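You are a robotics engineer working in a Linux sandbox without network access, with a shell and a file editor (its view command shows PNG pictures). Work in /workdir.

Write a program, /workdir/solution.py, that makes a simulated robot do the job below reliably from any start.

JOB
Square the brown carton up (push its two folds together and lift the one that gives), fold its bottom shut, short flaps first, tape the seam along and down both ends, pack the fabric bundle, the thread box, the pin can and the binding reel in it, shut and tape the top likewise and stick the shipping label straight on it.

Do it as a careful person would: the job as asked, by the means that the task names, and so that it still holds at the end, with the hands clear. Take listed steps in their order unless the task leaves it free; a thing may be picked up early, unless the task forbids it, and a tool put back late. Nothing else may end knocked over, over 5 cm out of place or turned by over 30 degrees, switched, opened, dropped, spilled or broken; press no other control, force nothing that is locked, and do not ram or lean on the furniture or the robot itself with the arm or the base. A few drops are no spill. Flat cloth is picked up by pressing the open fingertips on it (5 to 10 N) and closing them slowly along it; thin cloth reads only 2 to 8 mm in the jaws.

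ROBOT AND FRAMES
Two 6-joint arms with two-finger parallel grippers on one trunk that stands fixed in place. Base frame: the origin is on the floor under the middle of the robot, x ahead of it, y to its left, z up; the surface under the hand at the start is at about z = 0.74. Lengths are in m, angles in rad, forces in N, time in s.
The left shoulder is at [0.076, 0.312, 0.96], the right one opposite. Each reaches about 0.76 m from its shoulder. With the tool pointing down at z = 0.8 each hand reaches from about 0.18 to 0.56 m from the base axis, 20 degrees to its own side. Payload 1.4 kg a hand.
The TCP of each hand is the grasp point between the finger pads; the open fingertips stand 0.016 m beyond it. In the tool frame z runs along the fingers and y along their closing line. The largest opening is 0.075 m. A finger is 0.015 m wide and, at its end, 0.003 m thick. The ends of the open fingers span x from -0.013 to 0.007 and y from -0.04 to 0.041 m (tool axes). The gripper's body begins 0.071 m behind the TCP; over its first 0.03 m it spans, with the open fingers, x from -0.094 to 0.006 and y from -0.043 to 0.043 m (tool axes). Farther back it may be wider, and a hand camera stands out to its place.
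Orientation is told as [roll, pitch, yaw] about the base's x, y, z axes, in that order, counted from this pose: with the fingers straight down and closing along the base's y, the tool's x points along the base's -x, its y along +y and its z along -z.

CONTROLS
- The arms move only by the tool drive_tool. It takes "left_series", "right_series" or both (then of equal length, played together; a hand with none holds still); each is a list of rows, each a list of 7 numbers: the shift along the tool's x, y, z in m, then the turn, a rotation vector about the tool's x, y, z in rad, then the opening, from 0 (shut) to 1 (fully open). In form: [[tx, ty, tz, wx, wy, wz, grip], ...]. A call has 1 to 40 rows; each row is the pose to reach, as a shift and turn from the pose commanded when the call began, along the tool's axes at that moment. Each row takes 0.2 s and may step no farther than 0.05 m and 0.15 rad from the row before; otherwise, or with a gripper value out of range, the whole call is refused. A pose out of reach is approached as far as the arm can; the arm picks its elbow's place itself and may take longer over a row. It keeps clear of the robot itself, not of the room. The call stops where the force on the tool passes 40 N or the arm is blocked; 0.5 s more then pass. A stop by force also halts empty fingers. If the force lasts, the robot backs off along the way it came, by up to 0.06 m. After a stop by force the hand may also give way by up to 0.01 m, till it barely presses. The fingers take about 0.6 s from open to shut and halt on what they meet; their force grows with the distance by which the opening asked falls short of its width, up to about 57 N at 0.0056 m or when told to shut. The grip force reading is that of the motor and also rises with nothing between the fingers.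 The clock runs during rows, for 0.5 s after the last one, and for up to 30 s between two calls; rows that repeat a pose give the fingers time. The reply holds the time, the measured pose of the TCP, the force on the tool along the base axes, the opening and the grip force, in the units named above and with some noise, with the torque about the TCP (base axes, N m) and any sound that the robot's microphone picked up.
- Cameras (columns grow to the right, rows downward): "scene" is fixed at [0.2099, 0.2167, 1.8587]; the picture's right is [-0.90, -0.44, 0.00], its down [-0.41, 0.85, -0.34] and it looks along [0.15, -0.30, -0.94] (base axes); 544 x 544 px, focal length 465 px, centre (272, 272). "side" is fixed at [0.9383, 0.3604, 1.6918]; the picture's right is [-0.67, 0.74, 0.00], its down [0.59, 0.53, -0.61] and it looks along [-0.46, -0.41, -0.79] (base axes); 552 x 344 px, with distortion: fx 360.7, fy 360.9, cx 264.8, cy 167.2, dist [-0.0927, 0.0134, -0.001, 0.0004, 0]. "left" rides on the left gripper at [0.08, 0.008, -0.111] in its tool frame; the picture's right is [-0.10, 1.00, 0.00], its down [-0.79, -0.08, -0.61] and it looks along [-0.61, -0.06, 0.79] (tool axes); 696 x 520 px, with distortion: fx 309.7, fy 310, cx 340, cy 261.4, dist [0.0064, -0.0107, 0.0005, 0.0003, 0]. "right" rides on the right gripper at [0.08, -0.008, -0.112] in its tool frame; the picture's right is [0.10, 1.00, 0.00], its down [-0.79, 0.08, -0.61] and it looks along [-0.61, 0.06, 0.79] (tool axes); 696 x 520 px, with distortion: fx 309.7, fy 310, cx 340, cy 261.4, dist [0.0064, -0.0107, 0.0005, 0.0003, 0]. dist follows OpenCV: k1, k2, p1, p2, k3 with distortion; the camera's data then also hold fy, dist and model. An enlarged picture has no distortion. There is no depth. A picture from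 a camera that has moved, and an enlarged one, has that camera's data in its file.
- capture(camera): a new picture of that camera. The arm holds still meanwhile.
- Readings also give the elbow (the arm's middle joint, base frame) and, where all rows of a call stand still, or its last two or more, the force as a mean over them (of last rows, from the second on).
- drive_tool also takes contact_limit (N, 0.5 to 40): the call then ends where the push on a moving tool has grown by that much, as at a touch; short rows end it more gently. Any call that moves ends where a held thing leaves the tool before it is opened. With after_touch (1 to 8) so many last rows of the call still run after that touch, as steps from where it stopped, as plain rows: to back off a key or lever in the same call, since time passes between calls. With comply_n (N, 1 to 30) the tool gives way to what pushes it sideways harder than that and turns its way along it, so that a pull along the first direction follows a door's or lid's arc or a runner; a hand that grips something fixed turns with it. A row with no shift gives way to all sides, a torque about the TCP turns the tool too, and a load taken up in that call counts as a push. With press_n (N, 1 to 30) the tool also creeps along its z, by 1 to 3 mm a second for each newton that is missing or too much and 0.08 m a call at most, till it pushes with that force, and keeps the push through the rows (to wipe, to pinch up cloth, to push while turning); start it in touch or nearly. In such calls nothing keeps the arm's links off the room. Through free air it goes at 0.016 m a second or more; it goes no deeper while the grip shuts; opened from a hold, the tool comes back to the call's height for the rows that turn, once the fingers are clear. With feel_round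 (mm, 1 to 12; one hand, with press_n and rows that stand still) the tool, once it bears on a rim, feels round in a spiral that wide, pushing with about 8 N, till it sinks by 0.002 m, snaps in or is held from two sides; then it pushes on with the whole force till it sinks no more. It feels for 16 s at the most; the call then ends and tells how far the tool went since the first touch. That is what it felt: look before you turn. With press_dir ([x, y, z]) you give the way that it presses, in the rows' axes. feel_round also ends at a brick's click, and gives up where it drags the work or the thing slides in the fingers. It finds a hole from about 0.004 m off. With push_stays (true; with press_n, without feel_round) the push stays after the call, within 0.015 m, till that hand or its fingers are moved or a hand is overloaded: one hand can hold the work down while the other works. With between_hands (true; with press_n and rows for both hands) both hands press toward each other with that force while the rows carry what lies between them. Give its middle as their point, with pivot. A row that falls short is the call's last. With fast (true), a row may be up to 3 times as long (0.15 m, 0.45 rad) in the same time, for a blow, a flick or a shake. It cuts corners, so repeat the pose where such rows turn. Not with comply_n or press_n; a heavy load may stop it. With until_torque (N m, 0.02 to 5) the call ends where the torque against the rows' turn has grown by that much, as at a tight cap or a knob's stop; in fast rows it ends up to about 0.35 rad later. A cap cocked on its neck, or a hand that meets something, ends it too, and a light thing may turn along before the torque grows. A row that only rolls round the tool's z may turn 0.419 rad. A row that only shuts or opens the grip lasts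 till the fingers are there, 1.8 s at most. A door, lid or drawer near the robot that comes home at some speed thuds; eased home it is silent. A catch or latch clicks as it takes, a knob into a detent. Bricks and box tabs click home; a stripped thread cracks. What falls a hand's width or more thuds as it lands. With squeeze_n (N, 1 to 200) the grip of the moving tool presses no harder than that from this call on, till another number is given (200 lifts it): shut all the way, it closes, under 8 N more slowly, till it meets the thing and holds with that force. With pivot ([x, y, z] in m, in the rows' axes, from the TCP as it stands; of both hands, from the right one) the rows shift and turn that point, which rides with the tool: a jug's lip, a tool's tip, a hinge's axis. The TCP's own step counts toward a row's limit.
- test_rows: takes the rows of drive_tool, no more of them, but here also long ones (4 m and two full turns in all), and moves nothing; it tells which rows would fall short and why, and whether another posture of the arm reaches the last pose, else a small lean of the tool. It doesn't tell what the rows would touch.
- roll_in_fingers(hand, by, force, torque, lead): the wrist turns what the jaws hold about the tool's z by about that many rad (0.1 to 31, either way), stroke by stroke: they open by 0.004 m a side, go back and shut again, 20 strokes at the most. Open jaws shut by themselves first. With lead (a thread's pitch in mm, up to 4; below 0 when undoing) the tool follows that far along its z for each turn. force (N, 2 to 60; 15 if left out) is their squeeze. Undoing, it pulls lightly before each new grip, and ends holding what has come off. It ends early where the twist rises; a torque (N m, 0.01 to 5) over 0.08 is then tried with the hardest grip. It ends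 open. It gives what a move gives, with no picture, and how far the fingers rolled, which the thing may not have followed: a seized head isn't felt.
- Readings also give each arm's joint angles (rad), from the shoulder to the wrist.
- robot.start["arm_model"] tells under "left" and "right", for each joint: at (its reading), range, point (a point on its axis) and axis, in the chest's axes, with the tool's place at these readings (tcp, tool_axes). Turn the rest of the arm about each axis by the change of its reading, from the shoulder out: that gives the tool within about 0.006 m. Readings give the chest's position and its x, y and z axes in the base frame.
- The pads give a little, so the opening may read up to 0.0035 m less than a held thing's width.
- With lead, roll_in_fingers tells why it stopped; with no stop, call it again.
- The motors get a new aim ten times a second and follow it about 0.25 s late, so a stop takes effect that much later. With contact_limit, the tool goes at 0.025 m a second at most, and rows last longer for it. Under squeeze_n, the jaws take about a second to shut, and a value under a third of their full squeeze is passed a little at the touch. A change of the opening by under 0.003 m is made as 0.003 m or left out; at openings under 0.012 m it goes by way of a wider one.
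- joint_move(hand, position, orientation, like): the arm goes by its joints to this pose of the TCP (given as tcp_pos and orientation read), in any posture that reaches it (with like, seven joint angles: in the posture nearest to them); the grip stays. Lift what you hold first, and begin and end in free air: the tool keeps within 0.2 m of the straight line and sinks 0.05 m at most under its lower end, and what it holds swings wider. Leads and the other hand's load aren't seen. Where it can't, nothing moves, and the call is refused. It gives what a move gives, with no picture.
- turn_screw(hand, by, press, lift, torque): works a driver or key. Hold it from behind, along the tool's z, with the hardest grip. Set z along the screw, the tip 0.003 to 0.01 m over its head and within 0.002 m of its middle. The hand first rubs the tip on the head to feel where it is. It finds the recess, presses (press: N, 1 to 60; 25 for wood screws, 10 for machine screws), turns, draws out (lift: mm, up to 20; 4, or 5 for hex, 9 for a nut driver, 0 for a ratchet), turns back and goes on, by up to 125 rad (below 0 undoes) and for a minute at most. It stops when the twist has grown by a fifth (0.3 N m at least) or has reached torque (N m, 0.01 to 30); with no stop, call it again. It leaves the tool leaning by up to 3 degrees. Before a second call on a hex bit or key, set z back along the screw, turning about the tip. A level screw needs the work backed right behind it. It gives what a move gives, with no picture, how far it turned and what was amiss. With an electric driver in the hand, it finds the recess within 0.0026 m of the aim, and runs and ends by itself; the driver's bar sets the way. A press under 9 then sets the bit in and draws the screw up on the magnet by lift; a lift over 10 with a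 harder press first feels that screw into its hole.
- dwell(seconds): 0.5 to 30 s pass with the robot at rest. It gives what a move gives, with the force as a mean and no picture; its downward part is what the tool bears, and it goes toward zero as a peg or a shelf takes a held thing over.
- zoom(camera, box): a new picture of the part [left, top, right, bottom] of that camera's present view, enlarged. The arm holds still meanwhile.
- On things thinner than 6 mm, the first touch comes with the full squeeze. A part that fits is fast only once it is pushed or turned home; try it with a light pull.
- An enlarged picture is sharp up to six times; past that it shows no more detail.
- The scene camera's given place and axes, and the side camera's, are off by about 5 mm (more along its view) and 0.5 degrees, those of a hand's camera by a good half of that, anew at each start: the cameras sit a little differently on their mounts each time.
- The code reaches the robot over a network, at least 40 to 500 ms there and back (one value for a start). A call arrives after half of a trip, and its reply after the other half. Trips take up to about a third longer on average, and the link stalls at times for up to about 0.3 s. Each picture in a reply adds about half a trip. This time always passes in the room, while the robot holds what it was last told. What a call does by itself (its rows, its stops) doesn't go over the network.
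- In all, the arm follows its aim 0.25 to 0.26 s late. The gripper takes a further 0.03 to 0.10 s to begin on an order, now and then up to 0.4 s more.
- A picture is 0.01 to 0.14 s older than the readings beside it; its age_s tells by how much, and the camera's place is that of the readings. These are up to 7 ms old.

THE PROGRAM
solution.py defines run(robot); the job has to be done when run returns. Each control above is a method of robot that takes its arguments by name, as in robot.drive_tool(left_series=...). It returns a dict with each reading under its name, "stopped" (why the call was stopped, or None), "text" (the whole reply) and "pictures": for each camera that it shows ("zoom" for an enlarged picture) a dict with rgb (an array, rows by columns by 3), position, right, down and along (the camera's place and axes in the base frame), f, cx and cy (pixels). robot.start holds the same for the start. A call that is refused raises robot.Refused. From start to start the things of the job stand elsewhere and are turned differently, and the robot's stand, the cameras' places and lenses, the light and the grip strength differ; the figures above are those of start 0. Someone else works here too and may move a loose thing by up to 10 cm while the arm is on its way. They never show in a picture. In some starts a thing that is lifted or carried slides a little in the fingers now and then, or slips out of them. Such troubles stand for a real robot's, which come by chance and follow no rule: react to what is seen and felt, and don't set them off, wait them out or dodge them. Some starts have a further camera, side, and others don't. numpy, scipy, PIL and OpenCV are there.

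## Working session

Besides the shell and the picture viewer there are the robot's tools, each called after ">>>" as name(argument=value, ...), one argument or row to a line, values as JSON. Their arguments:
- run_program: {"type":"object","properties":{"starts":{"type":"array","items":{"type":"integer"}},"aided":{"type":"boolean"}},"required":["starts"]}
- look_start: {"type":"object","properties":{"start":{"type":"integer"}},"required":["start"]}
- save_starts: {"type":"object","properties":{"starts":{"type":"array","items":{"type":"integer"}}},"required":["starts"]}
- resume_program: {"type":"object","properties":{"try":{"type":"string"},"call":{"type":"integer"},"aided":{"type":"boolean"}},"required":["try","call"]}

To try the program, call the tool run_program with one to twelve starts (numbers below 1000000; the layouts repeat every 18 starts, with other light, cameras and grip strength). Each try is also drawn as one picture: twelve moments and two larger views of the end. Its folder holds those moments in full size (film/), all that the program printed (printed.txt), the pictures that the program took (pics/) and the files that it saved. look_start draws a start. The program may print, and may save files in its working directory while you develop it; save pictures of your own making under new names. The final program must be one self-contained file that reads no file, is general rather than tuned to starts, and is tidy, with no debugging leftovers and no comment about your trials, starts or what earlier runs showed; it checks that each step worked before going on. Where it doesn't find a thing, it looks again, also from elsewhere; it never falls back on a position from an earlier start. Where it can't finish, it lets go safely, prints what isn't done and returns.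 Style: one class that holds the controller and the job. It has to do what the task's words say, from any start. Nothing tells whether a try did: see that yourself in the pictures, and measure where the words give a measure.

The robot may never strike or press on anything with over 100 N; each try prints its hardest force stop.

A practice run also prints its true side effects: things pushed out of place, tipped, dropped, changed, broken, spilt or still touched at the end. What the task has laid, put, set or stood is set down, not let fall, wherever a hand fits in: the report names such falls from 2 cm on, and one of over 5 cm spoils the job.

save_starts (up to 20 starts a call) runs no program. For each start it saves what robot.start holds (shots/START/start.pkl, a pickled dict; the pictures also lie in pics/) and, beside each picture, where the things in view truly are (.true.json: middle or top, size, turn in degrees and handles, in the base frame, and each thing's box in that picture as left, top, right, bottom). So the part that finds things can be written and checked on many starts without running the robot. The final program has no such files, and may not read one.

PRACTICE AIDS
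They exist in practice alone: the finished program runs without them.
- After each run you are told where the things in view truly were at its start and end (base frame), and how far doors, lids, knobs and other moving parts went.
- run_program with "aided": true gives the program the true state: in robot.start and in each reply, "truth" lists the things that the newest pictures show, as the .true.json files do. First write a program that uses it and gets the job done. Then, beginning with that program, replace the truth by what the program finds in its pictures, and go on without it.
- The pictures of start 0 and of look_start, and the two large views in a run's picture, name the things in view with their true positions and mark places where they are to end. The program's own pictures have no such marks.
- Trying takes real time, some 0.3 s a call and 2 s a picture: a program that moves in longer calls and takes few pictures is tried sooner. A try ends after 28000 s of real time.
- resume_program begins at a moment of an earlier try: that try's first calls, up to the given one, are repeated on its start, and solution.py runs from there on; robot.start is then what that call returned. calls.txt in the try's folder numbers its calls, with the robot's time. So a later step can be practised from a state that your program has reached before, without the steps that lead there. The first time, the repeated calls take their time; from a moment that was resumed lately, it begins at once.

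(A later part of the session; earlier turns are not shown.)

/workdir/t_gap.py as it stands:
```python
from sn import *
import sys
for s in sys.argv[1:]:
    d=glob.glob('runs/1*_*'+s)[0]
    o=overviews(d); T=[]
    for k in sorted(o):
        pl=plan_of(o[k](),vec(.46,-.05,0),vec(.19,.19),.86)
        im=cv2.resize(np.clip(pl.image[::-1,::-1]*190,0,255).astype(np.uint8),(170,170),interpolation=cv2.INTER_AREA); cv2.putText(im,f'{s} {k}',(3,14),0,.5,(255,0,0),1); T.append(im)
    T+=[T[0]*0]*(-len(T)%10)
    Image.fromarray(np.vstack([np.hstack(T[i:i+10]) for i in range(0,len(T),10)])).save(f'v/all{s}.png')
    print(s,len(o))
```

View /workdir/v/seq.png

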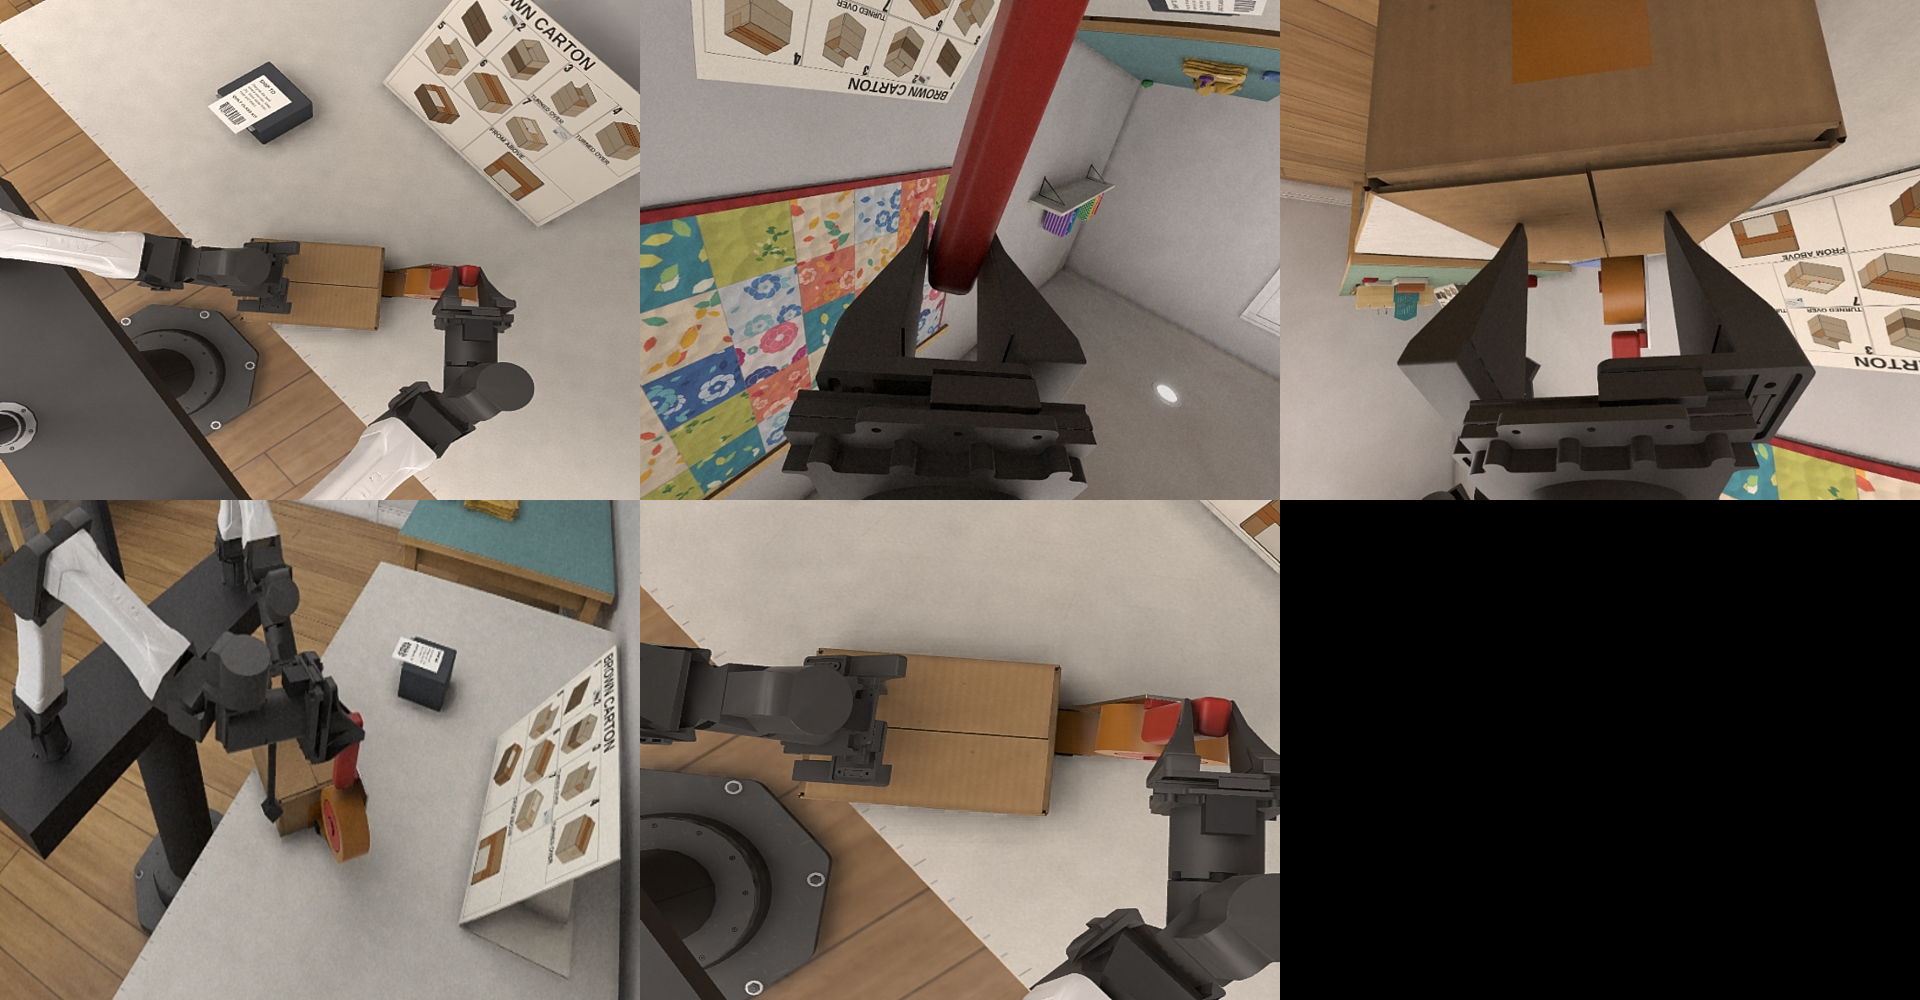

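>>> run_program(
  starts=[335,336,337,338,339,340,341,342,343,344,345,346],
  aided=false,
)

```text
start 335: the program ran to its end; ended at 1145 s after 518 calls; force stops 0; side effects: none; picture: runs/117_start335/film.png
truly, at the start (base frame, m): fabric bundle middle [0.29, 0.394, 0.756], turned 111.0 degrees; brown carton inside top [0.501, 0.169, 0.821], turned -112.0 degrees; thread box middle [0.337, 0.273, 0.755], turned -86.0 degrees; pin can middle [0.419, -0.115, 0.753], turned -60.0 degrees; binding reel middle [0.475, -0.225, 0.757], turned -65.0 degrees; shipping label middle [0.479, 0.455, 0.815], turned -91.0 degrees; brown carton left bottom flap middle [0.471, 0.206, 0.748], turned to 0.0 degrees (shut 90.0, open 0.0); brown carton front bottom flap middle [0.458, 0.186, 0.742], turned to 0.0 degrees (shut 90.0, open 0.0); brown carton back bottom flap middle [0.4, 0.041, 0.751], turned to 0.0 degrees (shut 90.0, open 0.0); brown carton left wall middle [0.545, 0.177, 0.748], turned to 2.0 degrees (shut 90.0, open 0.0); brown carton right bottom flap middle [0.395, 0.018, 0.744], turned to -0.0 degrees (shut 90.0, open 0.0); label feeder middle [0.505, 0.454, 0.777], turned -91.0 degrees; brown carton back wall middle [0.477, 0.01, 0.751], turned to 178.0 degrees (shut 90.0, open 0.0); brown carton right wall middle [0.469, -0.012, 0.744], turned to 2.0 degrees (shut 90.0, open 0.0); brown carton left top flap middle [0.618, 0.147, 0.748], turned to 0.0 degrees (shut 90.0, open 0.0); brown carton front top flap middle [0.613, 0.124, 0.742], turned to 0.0 degrees (shut 90.0, open 0.0)
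truly, at the end (base frame, m): brown carton middle [0.538, 0.01, 0.785], turned -67.0 degrees; fabric bundle middle [0.483, 0.028, 0.763], turned -70.0 degrees; thread box middle [0.428, 0.003, 0.762], turned 112.0 degrees; pin can middle [0.527, -0.063, 0.76], turned 128.0 degrees; shipping label middle [0.427, -0.03, 0.831], turned -158.0 degrees; label feeder middle [0.505, 0.454, 0.777], turned -91.0 degrees
truly, parts that move: brown carton left bottom flap turns from 90 (shut) to 0 (open) degrees: 0 at the start, 0 to 146.6 on the way, 89.7 at the end; brown carton front bottom flap turns from 90 (shut) to 0 (open) degrees: 0 at the start, -5.3 to 90.3 on the way, 90 at the end; brown carton back bottom flap turns from 90 (shut) to 0 (open) degrees: 0 at the start, -8 to 90.3 on the way, 90 at the end; brown carton left wall turns from 90 (shut) to 0 (open) degrees: 2 at the start, 2 to 135 on the way, 89.7 at the end; brown carton right bottom flap turns from 90 (shut) to 0 (open) degrees: -0 at the start, -0 to 112.9 on the way, 89.9 at the end; brown carton back wall turns from 90 (shut) to 0 (open) degrees: 178 at the start, 45 to 178 on the way, 90.3 at the end; brown carton right wall turns from 90 (shut) to 0 (open) degrees: 2 at the start, 2 to 135 on the way, 89.7 at the end; brown carton left top flap turns from 90 (shut) to 0 (open) degrees: 0 at the start, -1.5 to 123.6 on the way, 89.9 at the end

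start 336: the program ran to its end; ended at 1172 s after 512 calls; force stops 0; side effects: none; picture: runs/117_start336/film.png
truly, at the start (base frame, m): brown carton middle [0.529, 0.113, 0.742], turned -92.0 degrees; fabric bundle middle [0.444, 0.317, 0.756], turned -88.0 degrees; brown carton inside top [0.491, 0.115, 0.821], turned -92.0 degrees; thread box middle [0.534, 0.31, 0.755], turned -98.0 degrees; pin can middle [0.394, -0.25, 0.753], turned -139.0 degrees; binding reel middle [0.389, -0.336, 0.757], turned 57.0 degrees; shipping label middle [0.625, 0.311, 0.815], turned -92.0 degrees; brown carton left bottom flap middle [0.45, 0.14, 0.748], turned to 0.0 degrees (shut 90.0, open 0.0); brown carton back bottom flap middle [0.439, -0.039, 0.751], turned to 0.0 degrees (shut 90.0, open 0.0); brown carton right bottom flap middle [0.442, -0.063, 0.744], turned to -0.0 degrees (shut 90.0, open 0.0); brown carton front bottom flap middle [0.445, 0.117, 0.742], turned to 0.0 degrees (shut 90.0, open 0.0); brown carton left wall middle [0.53, 0.137, 0.748], turned to 2.0 degrees (shut 90.0, open 0.0); brown carton back wall middle [0.522, -0.043, 0.751], turned to 178.0 degrees (shut 90.0, open 0.0); label feeder middle [0.651, 0.31, 0.777], turned -92.0 degrees; brown carton left top flap middle [0.609, 0.133, 0.748], turned to 0.0 degrees (shut 90.0, open 0.0); brown carton front top flap middle [0.612, 0.109, 0.742], turned to 0.0 degrees (shut 90.0, open 0.0)
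truly, at the end (base frame, m): brown carton middle [0.525, 0.006, 0.785], turned -69.0 degrees; fabric bundle middle [0.472, 0.026, 0.763], turned 110.0 degrees; thread box middle [0.414, 0.008, 0.762], turned -69.0 degrees; pin can middle [0.51, -0.067, 0.76], turned 63.0 degrees; binding reel middle [0.45, -0.077, 0.764], turned 168.0 degrees; shipping label middle [0.415, -0.03, 0.831], turned -160.0 degrees
truly, parts that move: brown carton left bottom flap turns from 90 (shut) to 0 (open) degrees: 0 at the start, 0 to 143.3 on the way, 89.7 at the end; brown carton back bottom flap turns from 90 (shut) to 0 (open) degrees: 0 at the start, -7.4 to 90.3 on the way, 90 at the end; brown carton right bottom flap turns from 90 (shut) to 0 (open) degrees: -0 at the start, -0.7 to 146.5 on the way, 89.8 at the end; brown carton front bottom flap turns from 90 (shut) to 0 (open) degrees: 0 at the start, -4 to 90.3 on the way, 90 at the end; brown carton left wall turns from 90 (shut) to 0 (open) degrees: 2 at the start, 2 to 135 on the way, 89.5 at the end; brown carton back wall turns from 90 (shut) to 0 (open) degrees: 178 at the start, 45 to 178 on the way, 90.5 at the end; brown carton left top flap turns from 90 (shut) to 0 (open) degrees: 0 at the start, -1.3 to 123.6 on the way, 89.9 at the end; brown carton front top flap turns from 90 (shut) to 0 (open) degrees: 0 at the start, -14.6 to 90.3 on the way, 90.2 at the end

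start 337: the program ran to its end; ended at 1062 s after 533 calls; force stops 0; side effects: none; picture: runs/117_start337/film.png
truly, at the start (base frame, m): brown carton middle [0.491, -0.038, 0.742], turned -88.0 degrees; fabric bundle middle [0.422, 0.315, 0.756], turned -84.0 degrees; brown carton inside top [0.454, -0.039, 0.821], turned -88.0 degrees; thread box middle [0.502, 0.276, 0.755], turned -89.0 degrees; pin can middle [0.34, -0.222, 0.753], turned -51.0 degrees; binding reel middle [0.329, -0.363, 0.757], turned 93.0 degrees; shipping label middle [0.608, 0.281, 0.815], turned -102.0 degrees; brown carton back bottom flap middle [0.414, -0.197, 0.751], turned to 0.0 degrees (shut 90.0, open 0.0); brown carton right bottom flap middle [0.419, -0.22, 0.744], turned to -0.0 degrees (shut 90.0, open 0.0); brown carton front bottom flap middle [0.408, -0.041, 0.742], turned to 0.0 degrees (shut 90.0, open 0.0); brown carton left bottom flap middle [0.411, -0.017, 0.748], turned to 0.0 degrees (shut 90.0, open 0.0); brown carton back wall middle [0.498, -0.193, 0.751], turned to 178.0 degrees (shut 90.0, open 0.0); brown carton right wall middle [0.499, -0.217, 0.744], turned to 2.0 degrees (shut 90.0, open 0.0); brown carton left wall middle [0.49, -0.014, 0.748], turned to 2.0 degrees (shut 90.0, open 0.0); brown carton back top flap middle [0.581, -0.19, 0.751], turned to 0.0 degrees (shut 90.0, open 0.0); brown carton right top flap middle [0.578, -0.214, 0.744], turned to -0.0 degrees (shut 90.0, open 0.0)
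truly, at the end (base frame, m): brown carton middle [0.537, 0.015, 0.785], turned -67.0 degrees; fabric bundle middle [0.485, 0.031, 0.763], turned 111.0 degrees; brown carton inside top [0.464, -0.016, 0.748], turned -67.0 degrees; thread box middle [0.428, 0.009, 0.762], turned 112.0 degrees; pin can middle [0.527, -0.057, 0.76], turned 65.0 degrees; binding reel middle [0.468, -0.07, 0.764], turned -155.0 degrees; shipping label middle [0.429, -0.033, 0.831], turned -157.0 degrees
truly, parts that move: brown carton back bottom flap turns from 90 (shut) to 0 (open) degrees: 0 at the start, -8.5 to 90.3 on the way, 90 at the end; brown carton right bottom flap turns from 90 (shut) to 0 (open) degrees: -0 at the start, -0.5 to 144.1 on the way, 89.7 at the end; brown carton front bottom flap turns from 90 (shut) to 0 (open) degrees: 0 at the start, -4.6 to 90.3 on the way, 90 at the end; brown carton left bottom flap turns from 90 (shut) to 0 (open) degrees: 0 at the start, -0.1 to 145 on the way, 89.7 at the end; brown carton back wall turns from 90 (shut) to 0 (open) degrees: 178 at the start, 45 to 178 on the way, 90.2 at the end; brown carton right wall turns from 90 (shut) to 0 (open) degrees: 2 at the start, 2 to 135 on the way, 89.8 at the end; brown carton left wall turns from 90 (shut) to 0 (open) degrees: 2 at the start, 2 to 135 on the way, 89.8 at the end; brown carton back top flap turns from 90 (shut) to 0 (open) degrees: 0 at the start, -6.8 to 90.3 on the way, 90.2 at the end

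start 338: the program ran to its end; ended at 1161 s after 519 calls; force stops 0; side effects: none; picture: runs/117_start338/film.png
truly, at the start (base frame, m): brown carton middle [0.516, 0.067, 0.742], turned -67.0 degrees; fabric bundle middle [0.509, 0.45, 0.756], turned 23.0 degrees; brown carton inside top [0.481, 0.053, 0.821], turned -67.0 degrees; thread box middle [0.574, 0.257, 0.755], turned -94.0 degrees; pin can middle [0.399, -0.131, 0.753], turned 34.0 degrees; binding reel middle [0.38, -0.291, 0.757], turned -103.0 degrees; shipping label middle [0.696, 0.252, 0.815], turned -69.0 degrees; brown carton back bottom flap middle [0.499, -0.109, 0.751], turned to 0.0 degrees (shut 90.0, open 0.0); brown carton right bottom flap middle [0.511, -0.129, 0.744], turned to -0.0 degrees (shut 90.0, open 0.0); brown carton front bottom flap middle [0.439, 0.035, 0.742], turned to 0.0 degrees (shut 90.0, open 0.0); brown carton left bottom flap middle [0.433, 0.059, 0.748], turned to 0.0 degrees (shut 90.0, open 0.0); brown carton back wall middle [0.576, -0.076, 0.751], turned to 178.0 degrees (shut 90.0, open 0.0); brown carton left wall middle [0.507, 0.089, 0.748], turned to 2.0 degrees (shut 90.0, open 0.0); brown carton back top flap middle [0.653, -0.044, 0.751], turned to 0.0 degrees (shut 90.0, open 0.0); brown carton left top flap middle [0.58, 0.12, 0.748], turned to 0.0 degrees (shut 90.0, open 0.0); brown carton front top flap middle [0.593, 0.099, 0.742], turned to 0.0 degrees (shut 90.0, open 0.0)
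truly, at the end (base frame, m): brown carton middle [0.531, 0.019, 0.785], turned -68.0 degrees; fabric bundle middle [0.477, 0.033, 0.763], turned -68.0 degrees; brown carton inside top [0.458, -0.012, 0.748], turned -68.0 degrees; thread box middle [0.422, 0.009, 0.762], turned 113.0 degrees; pin can middle [0.521, -0.054, 0.76], turned -54.0 degrees; binding reel middle [0.459, -0.062, 0.764], turned 8.0 degrees; shipping label middle [0.418, -0.018, 0.831], turned -159.0 degrees
truly, parts that move: brown carton back bottom flap turns from 90 (shut) to 0 (open) degrees: 0 at the start, -7.2 to 90.3 on the way, 90 at the end; brown carton right bottom flap turns from 90 (shut) to 0 (open) degrees: -0 at the start, -0 to 141.6 on the way, 89.8 at the end; brown carton front bottom flap turns from 90 (shut) to 0 (open) degrees: 0 at the start, -1.9 to 90.3 on the way, 90 at the end; brown carton left bottom flap turns from 90 (shut) to 0 (open) degrees: 0 at the start, 0 to 144.8 on the way, 89.7 at the end; brown carton back wall turns from 90 (shut) to 0 (open) degrees: 178 at the start, 45 to 178 on the way, 90.3 at the end; brown carton left wall turns from 90 (shut) to 0 (open) degrees: 2 at the start, 2 to 135 on the way, 89.7 at the end; brown carton back top flap turns from 90 (shut) to 0 (open) degrees: 0 at the start, -5.2 to 90.3 on the way, 90.2 at the end; brown carton left top flap turns from 90 (shut) to 0 (open) degrees: 0 at the start, -1.3 to 123.6 on the way, 89.9 at the end

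start 339: the program ran to its end; ended at 1147 s after 537 calls; force stops 0; side effects: none; picture: runs/117_start339/film.png
truly, at the start (base frame, m): brown carton middle [0.459, -0.006, 0.742], turned -102.0 degrees; fabric bundle middle [0.628, 0.018, 0.756], turned 80.0 degrees; brown carton inside top [0.422, 0.002, 0.821], turned -102.0 degrees; thread box middle [0.497, 0.188, 0.755], turned -108.0 degrees; pin can middle [0.3, -0.307, 0.753], turned -102.0 degrees; binding reel middle [0.244, -0.455, 0.757], turned 177.0 degrees; shipping label middle [0.587, 0.174, 0.815], turned -102.0 degrees; brown carton back bottom flap middle [0.345, -0.141, 0.751], turned to 0.0 degrees (shut 90.0, open 0.0); brown carton back wall middle [0.427, -0.158, 0.751], turned to 178.0 degrees (shut 90.0, open 0.0); brown carton back top flap middle [0.508, -0.175, 0.751], turned to 0.0 degrees (shut 90.0, open 0.0); brown carton front bottom flap middle [0.378, 0.012, 0.742], turned to 0.0 degrees (shut 90.0, open 0.0); brown carton left bottom flap middle [0.386, 0.034, 0.748], turned to 0.0 degrees (shut 90.0, open 0.0); brown carton left wall middle [0.464, 0.018, 0.748], turned to 2.0 degrees (shut 90.0, open 0.0); brown carton front top flap middle [0.541, -0.023, 0.742], turned to 0.0 degrees (shut 90.0, open 0.0); brown carton left top flap middle [0.542, 0.001, 0.748], turned to 0.0 degrees (shut 90.0, open 0.0); red tape gun middle [0.508, -0.398, 0.769], turned -2.0 degrees
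truly, at the end (base frame, m): brown carton middle [0.532, -0.069, 0.785], turned -66.0 degrees; fabric bundle middle [0.487, -0.056, 0.763], turned -66.0 degrees; brown carton inside top [0.46, -0.102, 0.748], turned -66.0 degrees; thread box middle [0.427, -0.074, 0.762], turned 112.0 degrees; pin can middle [0.522, -0.142, 0.76], turned -75.0 degrees; binding reel middle [0.46, -0.154, 0.764], turned -130.0 degrees; shipping label middle [0.426, -0.117, 0.831], turned -156.0 degrees
truly, parts that move: brown carton back bottom flap turns from 90 (shut) to 0 (open) degrees: 0 at the start, -7.2 to 90.3 on the way, 90 at the end; brown carton back wall turns from 90 (shut) to 0 (open) degrees: 178 at the start, 45 to 178 on the way, 90.4 at the end; brown carton back top flap turns from 90 (shut) to 0 (open) degrees: 0 at the start, -7.6 to 90.3 on the way, 90.2 at the end; brown carton front bottom flap turns from 90 (shut) to 0 (open) degrees: 0 at the start, -7.2 to 90.3 on the way, 90 at the end; brown carton left bottom flap turns from 90 (shut) to 0 (open) degrees: 0 at the start, 0 to 140 on the way, 89.7 at the end; brown carton left wall turns from 90 (shut) to 0 (open) degrees: 2 at the start, 2 to 135 on the way, 89.6 at the end; brown carton front top flap turns from 90 (shut) to 0 (open) degrees: 0 at the start, -13.2 to 90.3 on the way, 90.2 at the end; brown carton left top flap turns from 90 (shut) to 0 (open) degrees: 0 at the start, -1.5 to 119.5 on the way, 89.9 at the end
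Trying again, as no tape is heard to unroll on the left end.

start 340: the program ran to its end; ended at 1009 s after 522 calls; force stops 0; side effects: none; picture: runs/117_start340/film.png
truly, at the start (base frame, m): brown carton middle [0.484, 0.08, 0.742], turned -98.0 degrees; fabric bundle middle [0.419, 0.29, 0.756], turned -94.0 degrees; brown carton inside top [0.447, 0.085, 0.821], turned -98.0 degrees; thread box middle [0.508, 0.275, 0.755], turned -104.0 degrees; pin can middle [0.347, -0.233, 0.753], turned -98.0 degrees; binding reel middle [0.34, -0.339, 0.757], turned -108.0 degrees; shipping label middle [0.599, 0.268, 0.815], turned -98.0 degrees; brown carton back bottom flap middle [0.38, -0.064, 0.751], turned to 0.0 degrees (shut 90.0, open 0.0); brown carton right bottom flap middle [0.381, -0.087, 0.744], turned to -0.0 degrees (shut 90.0, open 0.0); brown carton back wall middle [0.462, -0.075, 0.751], turned to 178.0 degrees (shut 90.0, open 0.0); brown carton right wall middle [0.459, -0.099, 0.744], turned to 2.0 degrees (shut 90.0, open 0.0); brown carton front bottom flap middle [0.401, 0.091, 0.742], turned to 0.0 degrees (shut 90.0, open 0.0); brown carton left bottom flap middle [0.408, 0.114, 0.748], turned to 0.0 degrees (shut 90.0, open 0.0); brown carton back top flap middle [0.545, -0.086, 0.751], turned to 0.0 degrees (shut 90.0, open 0.0); brown carton right top flap middle [0.538, -0.109, 0.744], turned to -0.0 degrees (shut 90.0, open 0.0); brown carton left wall middle [0.487, 0.103, 0.748], turned to 2.0 degrees (shut 90.0, open 0.0)
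truly, at the end (base frame, m): brown carton middle [0.521, -0.001, 0.785], turned -68.0 degrees; fabric bundle middle [0.469, 0.016, 0.763], turned 112.0 degrees; brown carton inside top [0.447, -0.031, 0.748], turned -68.0 degrees; thread box middle [0.41, -0.006, 0.762], turned 112.0 degrees; pin can middle [0.508, -0.071, 0.76], turned 105.0 degrees; binding reel middle [0.446, -0.081, 0.764], turned 4.0 degrees; shipping label middle [0.414, -0.049, 0.831], turned -157.0 degrees
truly, parts that move: brown carton back bottom flap turns from 90 (shut) to 0 (open) degrees: 0 at the start, -7.3 to 90.3 on the way, 90 at the end; brown carton right bottom flap turns from 90 (shut) to 0 (open) degrees: -0 at the start, -0.3 to 145.4 on the way, 89.7 at the end; brown carton back wall turns from 90 (shut) to 0 (open) degrees: 178 at the start, 45 to 178 on the way, 90.5 at the end; brown carton right wall turns from 90 (shut) to 0 (open) degrees: 2 at the start, 2 to 135 on the way, 89.5 at the end; brown carton front bottom flap turns from 90 (shut) to 0 (open) degrees: 0 at the start, -6 to 90.3 on the way, 90 at the end; brown carton left bottom flap turns from 90 (shut) to 0 (open) degrees: 0 at the start, 0 to 146.1 on the way, 89.7 at the end; brown carton back top flap turns from 90 (shut) to 0 (open) degrees: 0 at the start, -5 to 90.3 on the way, 90.2 at the end; brown carton right top flap turns from 90 (shut) to 0 (open) degrees: -0 at the start, -0 to 122.6 on the way, 89.9 at the end
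Trying again, as a thing has slipped out of the jaws.

start 341: the program ran to its end; ended at 1060 s after 495 calls; force stops 0; side effects: none; picture: runs/117_start341/film.png
truly, at the start (base frame, m): brown carton middle [0.473, 0.062, 0.742], turned -107.0 degrees; fabric bundle middle [0.392, 0.315, 0.756], turned -156.0 degrees; brown carton inside top [0.437, 0.074, 0.821], turned -107.0 degrees; thread box middle [0.502, 0.271, 0.755], turned -95.0 degrees; pin can middle [0.314, -0.215, 0.753], turned -69.0 degrees; binding reel middle [0.297, -0.307, 0.757], turned -115.0 degrees; shipping label middle [0.596, 0.237, 0.815], turned -97.0 degrees; brown carton back bottom flap middle [0.347, -0.062, 0.751], turned to 0.0 degrees (shut 90.0, open 0.0); brown carton right bottom flap middle [0.344, -0.086, 0.744], turned to -0.0 degrees (shut 90.0, open 0.0); brown carton left bottom flap middle [0.404, 0.108, 0.748], turned to 0.0 degrees (shut 90.0, open 0.0); brown carton front bottom flap middle [0.393, 0.087, 0.742], turned to 0.0 degrees (shut 90.0, open 0.0); brown carton back wall middle [0.427, -0.087, 0.751], turned to 178.0 degrees (shut 90.0, open 0.0); brown carton right wall middle [0.419, -0.109, 0.744], turned to 2.0 degrees (shut 90.0, open 0.0); brown carton left wall middle [0.48, 0.085, 0.748], turned to 2.0 degrees (shut 90.0, open 0.0); brown carton back top flap middle [0.506, -0.111, 0.751], turned to 0.0 degrees (shut 90.0, open 0.0); brown carton right top flap middle [0.495, -0.133, 0.744], turned to -0.0 degrees (shut 90.0, open 0.0)
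truly, at the end (base frame, m): brown carton middle [0.531, -0.017, 0.785], turned -67.0 degrees; fabric bundle middle [0.474, 0.001, 0.763], turned 112.0 degrees; brown carton inside top [0.458, -0.048, 0.748], turned -67.0 degrees; thread box middle [0.416, -0.022, 0.762], turned 111.0 degrees; pin can middle [0.519, -0.092, 0.76], turned 114.0 degrees; binding reel middle [0.459, -0.099, 0.764], turned -4.0 degrees; shipping label middle [0.421, -0.06, 0.831], turned -157.0 degrees
truly, parts that move: brown carton back bottom flap turns from 90 (shut) to 0 (open) degrees: 0 at the start, -7.2 to 90.3 on the way, 90 at the end; brown carton right bottom flap turns from 90 (shut) to 0 (open) degrees: -0 at the start, -0 to 141.5 on the way, 89.7 at the end; brown carton left bottom flap turns from 90 (shut) to 0 (open) degrees: 0 at the start, 0 to 147.3 on the way, 89.7 at the end; brown carton front bottom flap turns from 90 (shut) to 0 (open) degrees: 0 at the start, -2 to 90.3 on the way, 90 at the end; brown carton back wall turns from 90 (shut) to 0 (open) degrees: 178 at the start, 45 to 178 on the way, 90.3 at the end; brown carton right wall turns from 90 (shut) to 0 (open) degrees: 2 at the start, 2 to 135 on the way, 89.7 at the end; brown carton left wall turns from 90 (shut) to 0 (open) degrees: 2 at the start, 2 to 135 on the way, 89.7 at the end; brown carton back top flap turns from 90 (shut) to 0 (open) degrees: 0 at the start, -6.7 to 90.3 on the way, 90.2 at the end

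start 342: the program ran to its end; ended at 1073 s after 493 calls; force stops 0; side effects: none; picture: runs/117_start342/film.png
truly, at the start (base frame, m): brown carton middle [0.461, 0.054, 0.742], turned -98.0 degrees; fabric bundle middle [0.379, 0.241, 0.756], turned -48.0 degrees; brown carton inside top [0.424, 0.059, 0.821], turned -98.0 degrees; thread box middle [0.493, 0.341, 0.755], turned -98.0 degrees; pin can middle [0.317, -0.277, 0.753], turned -61.0 degrees; binding reel middle [0.306, -0.437, 0.757], turned 66.0 degrees; shipping label middle [0.575, 0.243, 0.815], turned -98.0 degrees; brown carton back bottom flap middle [0.358, -0.09, 0.751], turned to 0.0 degrees (shut 90.0, open 0.0); brown carton back wall middle [0.441, -0.1, 0.751], turned to 178.0 degrees (shut 90.0, open 0.0); brown carton front bottom flap middle [0.378, 0.065, 0.742], turned to 0.0 degrees (shut 90.0, open 0.0); brown carton back top flap middle [0.523, -0.111, 0.751], turned to 0.0 degrees (shut 90.0, open 0.0); brown carton left bottom flap middle [0.385, 0.088, 0.748], turned to 0.0 degrees (shut 90.0, open 0.0); brown carton left wall middle [0.464, 0.078, 0.748], turned to 2.0 degrees (shut 90.0, open 0.0); brown carton front top flap middle [0.544, 0.043, 0.742], turned to 0.0 degrees (shut 90.0, open 0.0); brown carton left top flap middle [0.543, 0.067, 0.748], turned to 0.0 degrees (shut 90.0, open 0.0); red tape gun middle [0.54, -0.334, 0.769], turned 2.0 degrees
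truly, at the end (base frame, m): brown carton middle [0.533, -0.014, 0.785], turned -68.0 degrees; fabric bundle middle [0.479, 0.003, 0.763], turned -70.0 degrees; brown carton inside top [0.459, -0.045, 0.748], turned -68.0 degrees; thread box middle [0.42, -0.014, 0.762], turned 112.0 degrees; pin can middle [0.519, -0.088, 0.76], turned -40.0 degrees; binding reel middle [0.458, -0.097, 0.764], turned 147.0 degrees; shipping label middle [0.422, -0.054, 0.831], turned -158.0 degrees
truly, parts that move: brown carton back bottom flap turns from 90 (shut) to 0 (open) degrees: 0 at the start, -7.2 to 90.3 on the way, 90 at the end; brown carton back wall turns from 90 (shut) to 0 (open) degrees: 178 at the start, 45 to 178 on the way, 90.3 at the end; brown carton front bottom flap turns from 90 (shut) to 0 (open) degrees: 0 at the start, -4.4 to 90.3 on the way, 90 at the end; brown carton back top flap turns from 90 (shut) to 0 (open) degrees: 0 at the start, -6 to 90.3 on the way, 90.1 at the end; brown carton left bottom flap turns from 90 (shut) to 0 (open) degrees: 0 at the start, 0 to 145 on the way, 89.7 at the end; brown carton left wall turns from 90 (shut) to 0 (open) degrees: 2 at the start, 2 to 135 on the way, 89.7 at the end; brown carton front top flap turns from 90 (shut) to 0 (open) degrees: 0 at the start, -12.8 to 90.3 on the way, 90.1 at the end; brown carton left top flap turns from 90 (shut) to 0 (open) degrees: 0 at the start, -1.5 to 123.6 on the way, 89.8 at the end

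start 343: the program ran to its end; ended at 1151 s after 551 calls; force stops 0; side effects: none; picture: runs/117_start343/film.png
truly, at the start (base frame, m): brown carton middle [0.429, 0.179, 0.742], turned -57.0 degrees; fabric bundle middle [0.266, 0.421, 0.756], turned -73.0 degrees; brown carton inside top [0.397, 0.158, 0.821], turned -57.0 degrees; thread box middle [0.398, 0.448, 0.755], turned -110.0 degrees; pin can middle [0.427, -0.296, 0.753], turned -135.0 degrees; binding reel middle [0.397, -0.186, 0.757], turned 115.0 degrees; shipping label middle [0.538, 0.451, 0.815], turned -113.0 degrees; brown carton back bottom flap middle [0.443, 0.002, 0.751], turned to 0.0 degrees (shut 90.0, open 0.0); brown carton front bottom flap middle [0.359, 0.134, 0.742], turned to 0.0 degrees (shut 90.0, open 0.0); brown carton left bottom flap middle [0.349, 0.156, 0.748], turned to 0.0 degrees (shut 90.0, open 0.0); brown carton back wall middle [0.513, 0.048, 0.751], turned to 178.0 degrees (shut 90.0, open 0.0); brown carton left wall middle [0.416, 0.199, 0.748], turned to 2.0 degrees (shut 90.0, open 0.0); label feeder middle [0.562, 0.441, 0.777], turned -113.0 degrees; brown carton back top flap middle [0.583, 0.093, 0.751], turned to 0.0 degrees (shut 90.0, open 0.0); brown carton left top flap middle [0.483, 0.242, 0.748], turned to 0.0 degrees (shut 90.0, open 0.0); brown carton front top flap middle [0.499, 0.224, 0.742], turned to 0.0 degrees (shut 90.0, open 0.0)
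truly, at the end (base frame, m): brown carton middle [0.534, 0.066, 0.785], turned -70.0 degrees; fabric bundle middle [0.479, 0.089, 0.763], turned 110.0 degrees; brown carton inside top [0.459, 0.039, 0.748], turned -70.0 degrees; thread box middle [0.418, 0.074, 0.762], turned 109.0 degrees; pin can middle [0.518, -0.004, 0.76], turned 81.0 degrees; binding reel middle [0.456, -0.009, 0.764], turned -138.0 degrees; shipping label middle [0.426, 0.024, 0.831], turned -160.0 degrees
truly, parts that move: brown carton back bottom flap turns from 90 (shut) to 0 (open) degrees: 0 at the start, -7.7 to 90.3 on the way, 90 at the end; brown carton front bottom flap turns from 90 (shut) to 0 (open) degrees: 0 at the start, -1.5 to 90.3 on the way, 90 at the end; brown carton left bottom flap turns from 90 (shut) to 0 (open) degrees: 0 at the start, 0 to 146.5 on the way, 89.7 at the end; brown carton back wall turns from 90 (shut) to 0 (open) degrees: 178 at the start, 45 to 178 on the way, 90.5 at the end; brown carton left wall turns from 90 (shut) to 0 (open) degrees: 2 at the start, 2 to 135 on the way, 89.5 at the end; brown carton back top flap turns from 90 (shut) to 0 (open) degrees: 0 at the start, -5.7 to 90.3 on the way, 90.2 at the end; brown carton left top flap turns from 90 (shut) to 0 (open) degrees: 0 at the start, -1 to 123.6 on the way, 89.9 at the end; brown carton front top flap turns from 90 (shut) to 0 (open) degrees: 0 at the start, -13.3 to 90.3 on the way, 90.2 at the end

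start 344: the program ran to its end; ended at 1035 s after 520 calls; force stops 0; side effects: none; picture: runs/117_start344/film.png
truly, at the start (base frame, m): brown carton middle [0.49, 0.083, 0.742], turned -75.0 degrees; fabric bundle middle [0.476, 0.303, 0.756], turned 105.0 degrees; brown carton inside top [0.454, 0.073, 0.821], turned -75.0 degrees; thread box middle [0.567, 0.275, 0.755], turned -106.0 degrees; pin can middle [0.44, -0.234, 0.753], turned -104.0 degrees; binding reel middle [0.41, -0.359, 0.757], turned -60.0 degrees; shipping label middle [0.651, 0.254, 0.815], turned -96.0 degrees; brown carton left bottom flap middle [0.408, 0.084, 0.748], turned to 0.0 degrees (shut 90.0, open 0.0); brown carton front bottom flap middle [0.41, 0.061, 0.742], turned to 0.0 degrees (shut 90.0, open 0.0); brown carton left wall middle [0.484, 0.105, 0.748], turned to 2.0 degrees (shut 90.0, open 0.0); brown carton left top flap middle [0.561, 0.126, 0.748], turned to 0.0 degrees (shut 90.0, open 0.0); brown carton back bottom flap middle [0.451, -0.09, 0.751], turned to 0.0 degrees (shut 90.0, open 0.0); brown carton right bottom flap middle [0.461, -0.112, 0.744], turned to -0.0 degrees (shut 90.0, open 0.0); brown carton front top flap middle [0.571, 0.105, 0.742], turned to 0.0 degrees (shut 90.0, open 0.0); brown carton back wall middle [0.532, -0.068, 0.751], turned to 178.0 degrees (shut 90.0, open 0.0); label feeder middle [0.676, 0.252, 0.777], turned -96.0 degrees
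truly, at the end (base frame, m): brown carton middle [0.523, 0.005, 0.785], turned -66.0 degrees; fabric bundle middle [0.469, 0.02, 0.763], turned -67.0 degrees; brown carton inside top [0.451, -0.028, 0.748], turned -66.0 degrees; thread box middle [0.411, -0.001, 0.762], turned 115.0 degrees; pin can middle [0.514, -0.067, 0.76], turned -52.0 degrees; binding reel middle [0.456, -0.077, 0.764], turned 54.0 degrees; shipping label middle [0.416, -0.042, 0.831], turned -156.0 degrees
truly, parts that move: brown carton left bottom flap turns from 90 (shut) to 0 (open) degrees: 0 at the start, 0 to 136.4 on the way, 89.7 at the end; brown carton front bottom flap turns from 90 (shut) to 0 (open) degrees: 0 at the start, -5.7 to 90.3 on the way, 90 at the end; brown carton left wall turns from 90 (shut) to 0 (open) degrees: 2 at the start, 2 to 135 on the way, 89.7 at the end; brown carton left top flap turns from 90 (shut) to 0 (open) degrees: 0 at the start, -1.4 to 121.4 on the way, 89.9 at the end; brown carton back bottom flap turns from 90 (shut) to 0 (open) degrees: 0 at the start, -7.3 to 90.3 on the way, 90 at the end; brown carton right bottom flap turns from 90 (shut) to 0 (open) degrees: -0 at the start, -0 to 139.1 on the way, 89.8 at the end; brown carton front top flap turns from 90 (shut) to 0 (open) degrees: 0 at the start, -15 to 90.3 on the way, 90.2 at the end; brown carton back wall turns from 90 (shut) to 0 (open) degrees: 178 at the start, 45 to 178 on the way, 90.3 at the end

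start 345: the program ran to its end; ended at 1002 s after 503 calls; force stops 0; side effects: none; picture: runs/117_start345/film.png
truly, at the start (base frame, m): brown carton middle [0.545, -0.106, 0.742], turned -126.0 degrees; fabric bundle middle [0.432, 0.191, 0.756], turned -159.0 degrees; brown carton inside top [0.514, -0.084, 0.821], turned -126.0 degrees; thread box middle [0.42, 0.054, 0.755], turned -120.0 degrees; pin can middle [0.344, -0.315, 0.753], turned -68.0 degrees; binding reel middle [0.292, -0.455, 0.757], turned 132.0 degrees; shipping label middle [0.659, 0.099, 0.815], turned -133.0 degrees; brown carton back bottom flap middle [0.386, -0.183, 0.751], turned to 0.0 degrees (shut 90.0, open 0.0); brown carton back wall middle [0.453, -0.232, 0.751], turned to 178.0 degrees (shut 90.0, open 0.0); brown carton front bottom flap middle [0.477, -0.057, 0.742], turned to 0.0 degrees (shut 90.0, open 0.0); brown carton left bottom flap middle [0.494, -0.04, 0.748], turned to 0.0 degrees (shut 90.0, open 0.0); brown carton right top flap middle [0.503, -0.298, 0.744], turned to -0.0 degrees (shut 90.0, open 0.0); brown carton back top flap middle [0.52, -0.281, 0.751], turned to 0.0 degrees (shut 90.0, open 0.0); brown carton left wall middle [0.558, -0.087, 0.748], turned to 2.0 degrees (shut 90.0, open 0.0); brown carton front top flap middle [0.612, -0.155, 0.742], turned to 0.0 degrees (shut 90.0, open 0.0); brown carton left top flap middle [0.623, -0.133, 0.748], turned to 0.0 degrees (shut 90.0, open 0.0)
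truly, at the end (base frame, m): brown carton middle [0.531, -0.035, 0.785], turned -66.0 degrees; fabric bundle middle [0.48, -0.019, 0.763], turned 114.0 degrees; brown carton inside top [0.458, -0.067, 0.748], turned -66.0 degrees; thread box middle [0.421, -0.041, 0.762], turned 114.0 degrees; pin can middle [0.52, -0.11, 0.76], turned -180.0 degrees; binding reel middle [0.46, -0.124, 0.764], turned -172.0 degrees; shipping label middle [0.424, -0.082, 0.831], turned -155.0 degrees; red tape gun middle [0.507, -0.512, 0.769], turned 5.0 degrees
truly, parts that move: brown carton back bottom flap turns from 90 (shut) to 0 (open) degrees: 0 at the start, -7.4 to 90.3 on the way, 90 at the end; brown carton back wall turns from 90 (shut) to 0 (open) degrees: 178 at the start, 45 to 178 on the way, 90.5 at the end; brown carton front bottom flap turns from 90 (shut) to 0 (open) degrees: 0 at the start, -5.9 to 90.3 on the way, 90 at the end; brown carton left bottom flap turns from 90 (shut) to 0 (open) degrees: 0 at the start, 0 to 142.6 on the way, 89.7 at the end; brown carton right top flap turns from 90 (shut) to 0 (open) degrees: -0 at the start, -0 to 122.6 on the way, 89.9 at the end; brown carton back top flap turns from 90 (shut) to 0 (open) degrees: 0 at the start, -6.5 to 90.3 on the way, 90.2 at the end; brown carton left wall turns from 90 (shut) to 0 (open) degrees: 2 at the start, 2 to 135 on the way, 89.5 at the end; brown carton front top flap turns from 90 (shut) to 0 (open) degrees: 0 at the start, -11.8 to 90.3 on the way, 90.2 at the end

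start 346: the program ran to its end; ended at 983 s after 484 calls; force stops 0; side effects: none; picture: runs/117_start346/film.png
truly, at the start (base frame, m): brown carton middle [0.449, 0.078, 0.742], turned -89.0 degrees; fabric bundle middle [0.431, 0.345, 0.756], turned -139.0 degrees; brown carton inside top [0.411, 0.078, 0.821], turned -89.0 degrees; thread box middle [0.568, 0.265, 0.755], turned -95.0 degrees; pin can middle [0.378, -0.235, 0.753], turned -85.0 degrees; binding reel middle [0.378, -0.338, 0.757], turned -12.0 degrees; shipping label middle [0.672, 0.247, 0.815], turned -115.0 degrees; brown carton left bottom flap middle [0.369, 0.101, 0.748], turned to 0.0 degrees (shut 90.0, open 0.0); brown carton back bottom flap middle [0.368, -0.079, 0.751], turned to 0.0 degrees (shut 90.0, open 0.0); brown carton front bottom flap middle [0.366, 0.077, 0.742], turned to 0.0 degrees (shut 90.0, open 0.0); brown carton left wall middle [0.449, 0.102, 0.748], turned to 2.0 degrees (shut 90.0, open 0.0); brown carton back wall middle [0.451, -0.077, 0.751], turned to 178.0 degrees (shut 90.0, open 0.0); brown carton left top flap middle [0.528, 0.103, 0.748], turned to 0.0 degrees (shut 90.0, open 0.0); brown carton front top flap middle [0.532, 0.08, 0.742], turned to 0.0 degrees (shut 90.0, open 0.0); brown carton back top flap middle [0.534, -0.076, 0.751], turned to 0.0 degrees (shut 90.0, open 0.0); label feeder middle [0.696, 0.236, 0.777], turned -115.0 degrees
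truly, at the end (base frame, m): brown carton middle [0.534, 0.006, 0.785], turned -67.0 degrees; fabric bundle middle [0.482, 0.026, 0.763], turned 109.0 degrees; brown carton inside top [0.461, -0.024, 0.748], turned -67.0 degrees; thread box middle [0.421, 0.003, 0.762], turned 110.0 degrees; pin can middle [0.524, -0.064, 0.76], turned 118.0 degrees; binding reel middle [0.461, -0.078, 0.764], turned 98.0 degrees; shipping label middle [0.427, -0.041, 0.831], turned -157.0 degrees
truly, parts that move: brown carton left bottom flap turns from 90 (shut) to 0 (open) degrees: 0 at the start, -0.2 to 147.6 on the way, 89.7 at the end; brown carton back bottom flap turns from 90 (shut) to 0 (open) degrees: 0 at the start, -7.2 to 90.3 on the way, 90 at the end; brown carton front bottom flap turns from 90 (shut) to 0 (open) degrees: 0 at the start, -5.7 to 90.3 on the way, 90 at the end; brown carton left wall turns from 90 (shut) to 0 (open) degrees: 2 at the start, 2 to 135 on the way, 89.8 at the end; brown carton back wall turns from 90 (shut) to 0 (open) degrees: 178 at the start, 45 to 178 on the way, 90.2 at the end; brown carton left top flap turns from 90 (shut) to 0 (open) degrees: 0 at the start, -1.3 to 123.6 on the way, 89.9 at the end; brown carton front top flap turns from 90 (shut) to 0 (open) degrees: 0 at the start, -13.3 to 90.3 on the way, 90.2 at the end; brown carton back top flap turns from 90 (shut) to 0 (open) degrees: 0 at the start, -5.7 to 90.3 on the way, 90.2 at the end
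```

```bash
cd /workdir && export OMP_NUM_THREADS=1 && python3 t_ver.py '117_*' 2>&1 | tail -8; python3 t_gap.py 339 340
```

```text
335 gun off 2 mm -0 deg; 336 gun off 5 mm -0 deg; 337 gun off 7 mm -0 deg; 338 gun off 6 mm 0 deg; 339 gun off 5 mm 0 deg; 340 gun off 10 mm 1 deg; 341 gun off 5 mm -2 deg; 342 gun off 3 mm -0 deg; 343 gun off 5 mm 0 deg; 344 gun off 7 mm 0 deg; 345 gun off 3 mm 1 deg; 346 gun off 8 mm 2 deg; 339 28
340 28
```

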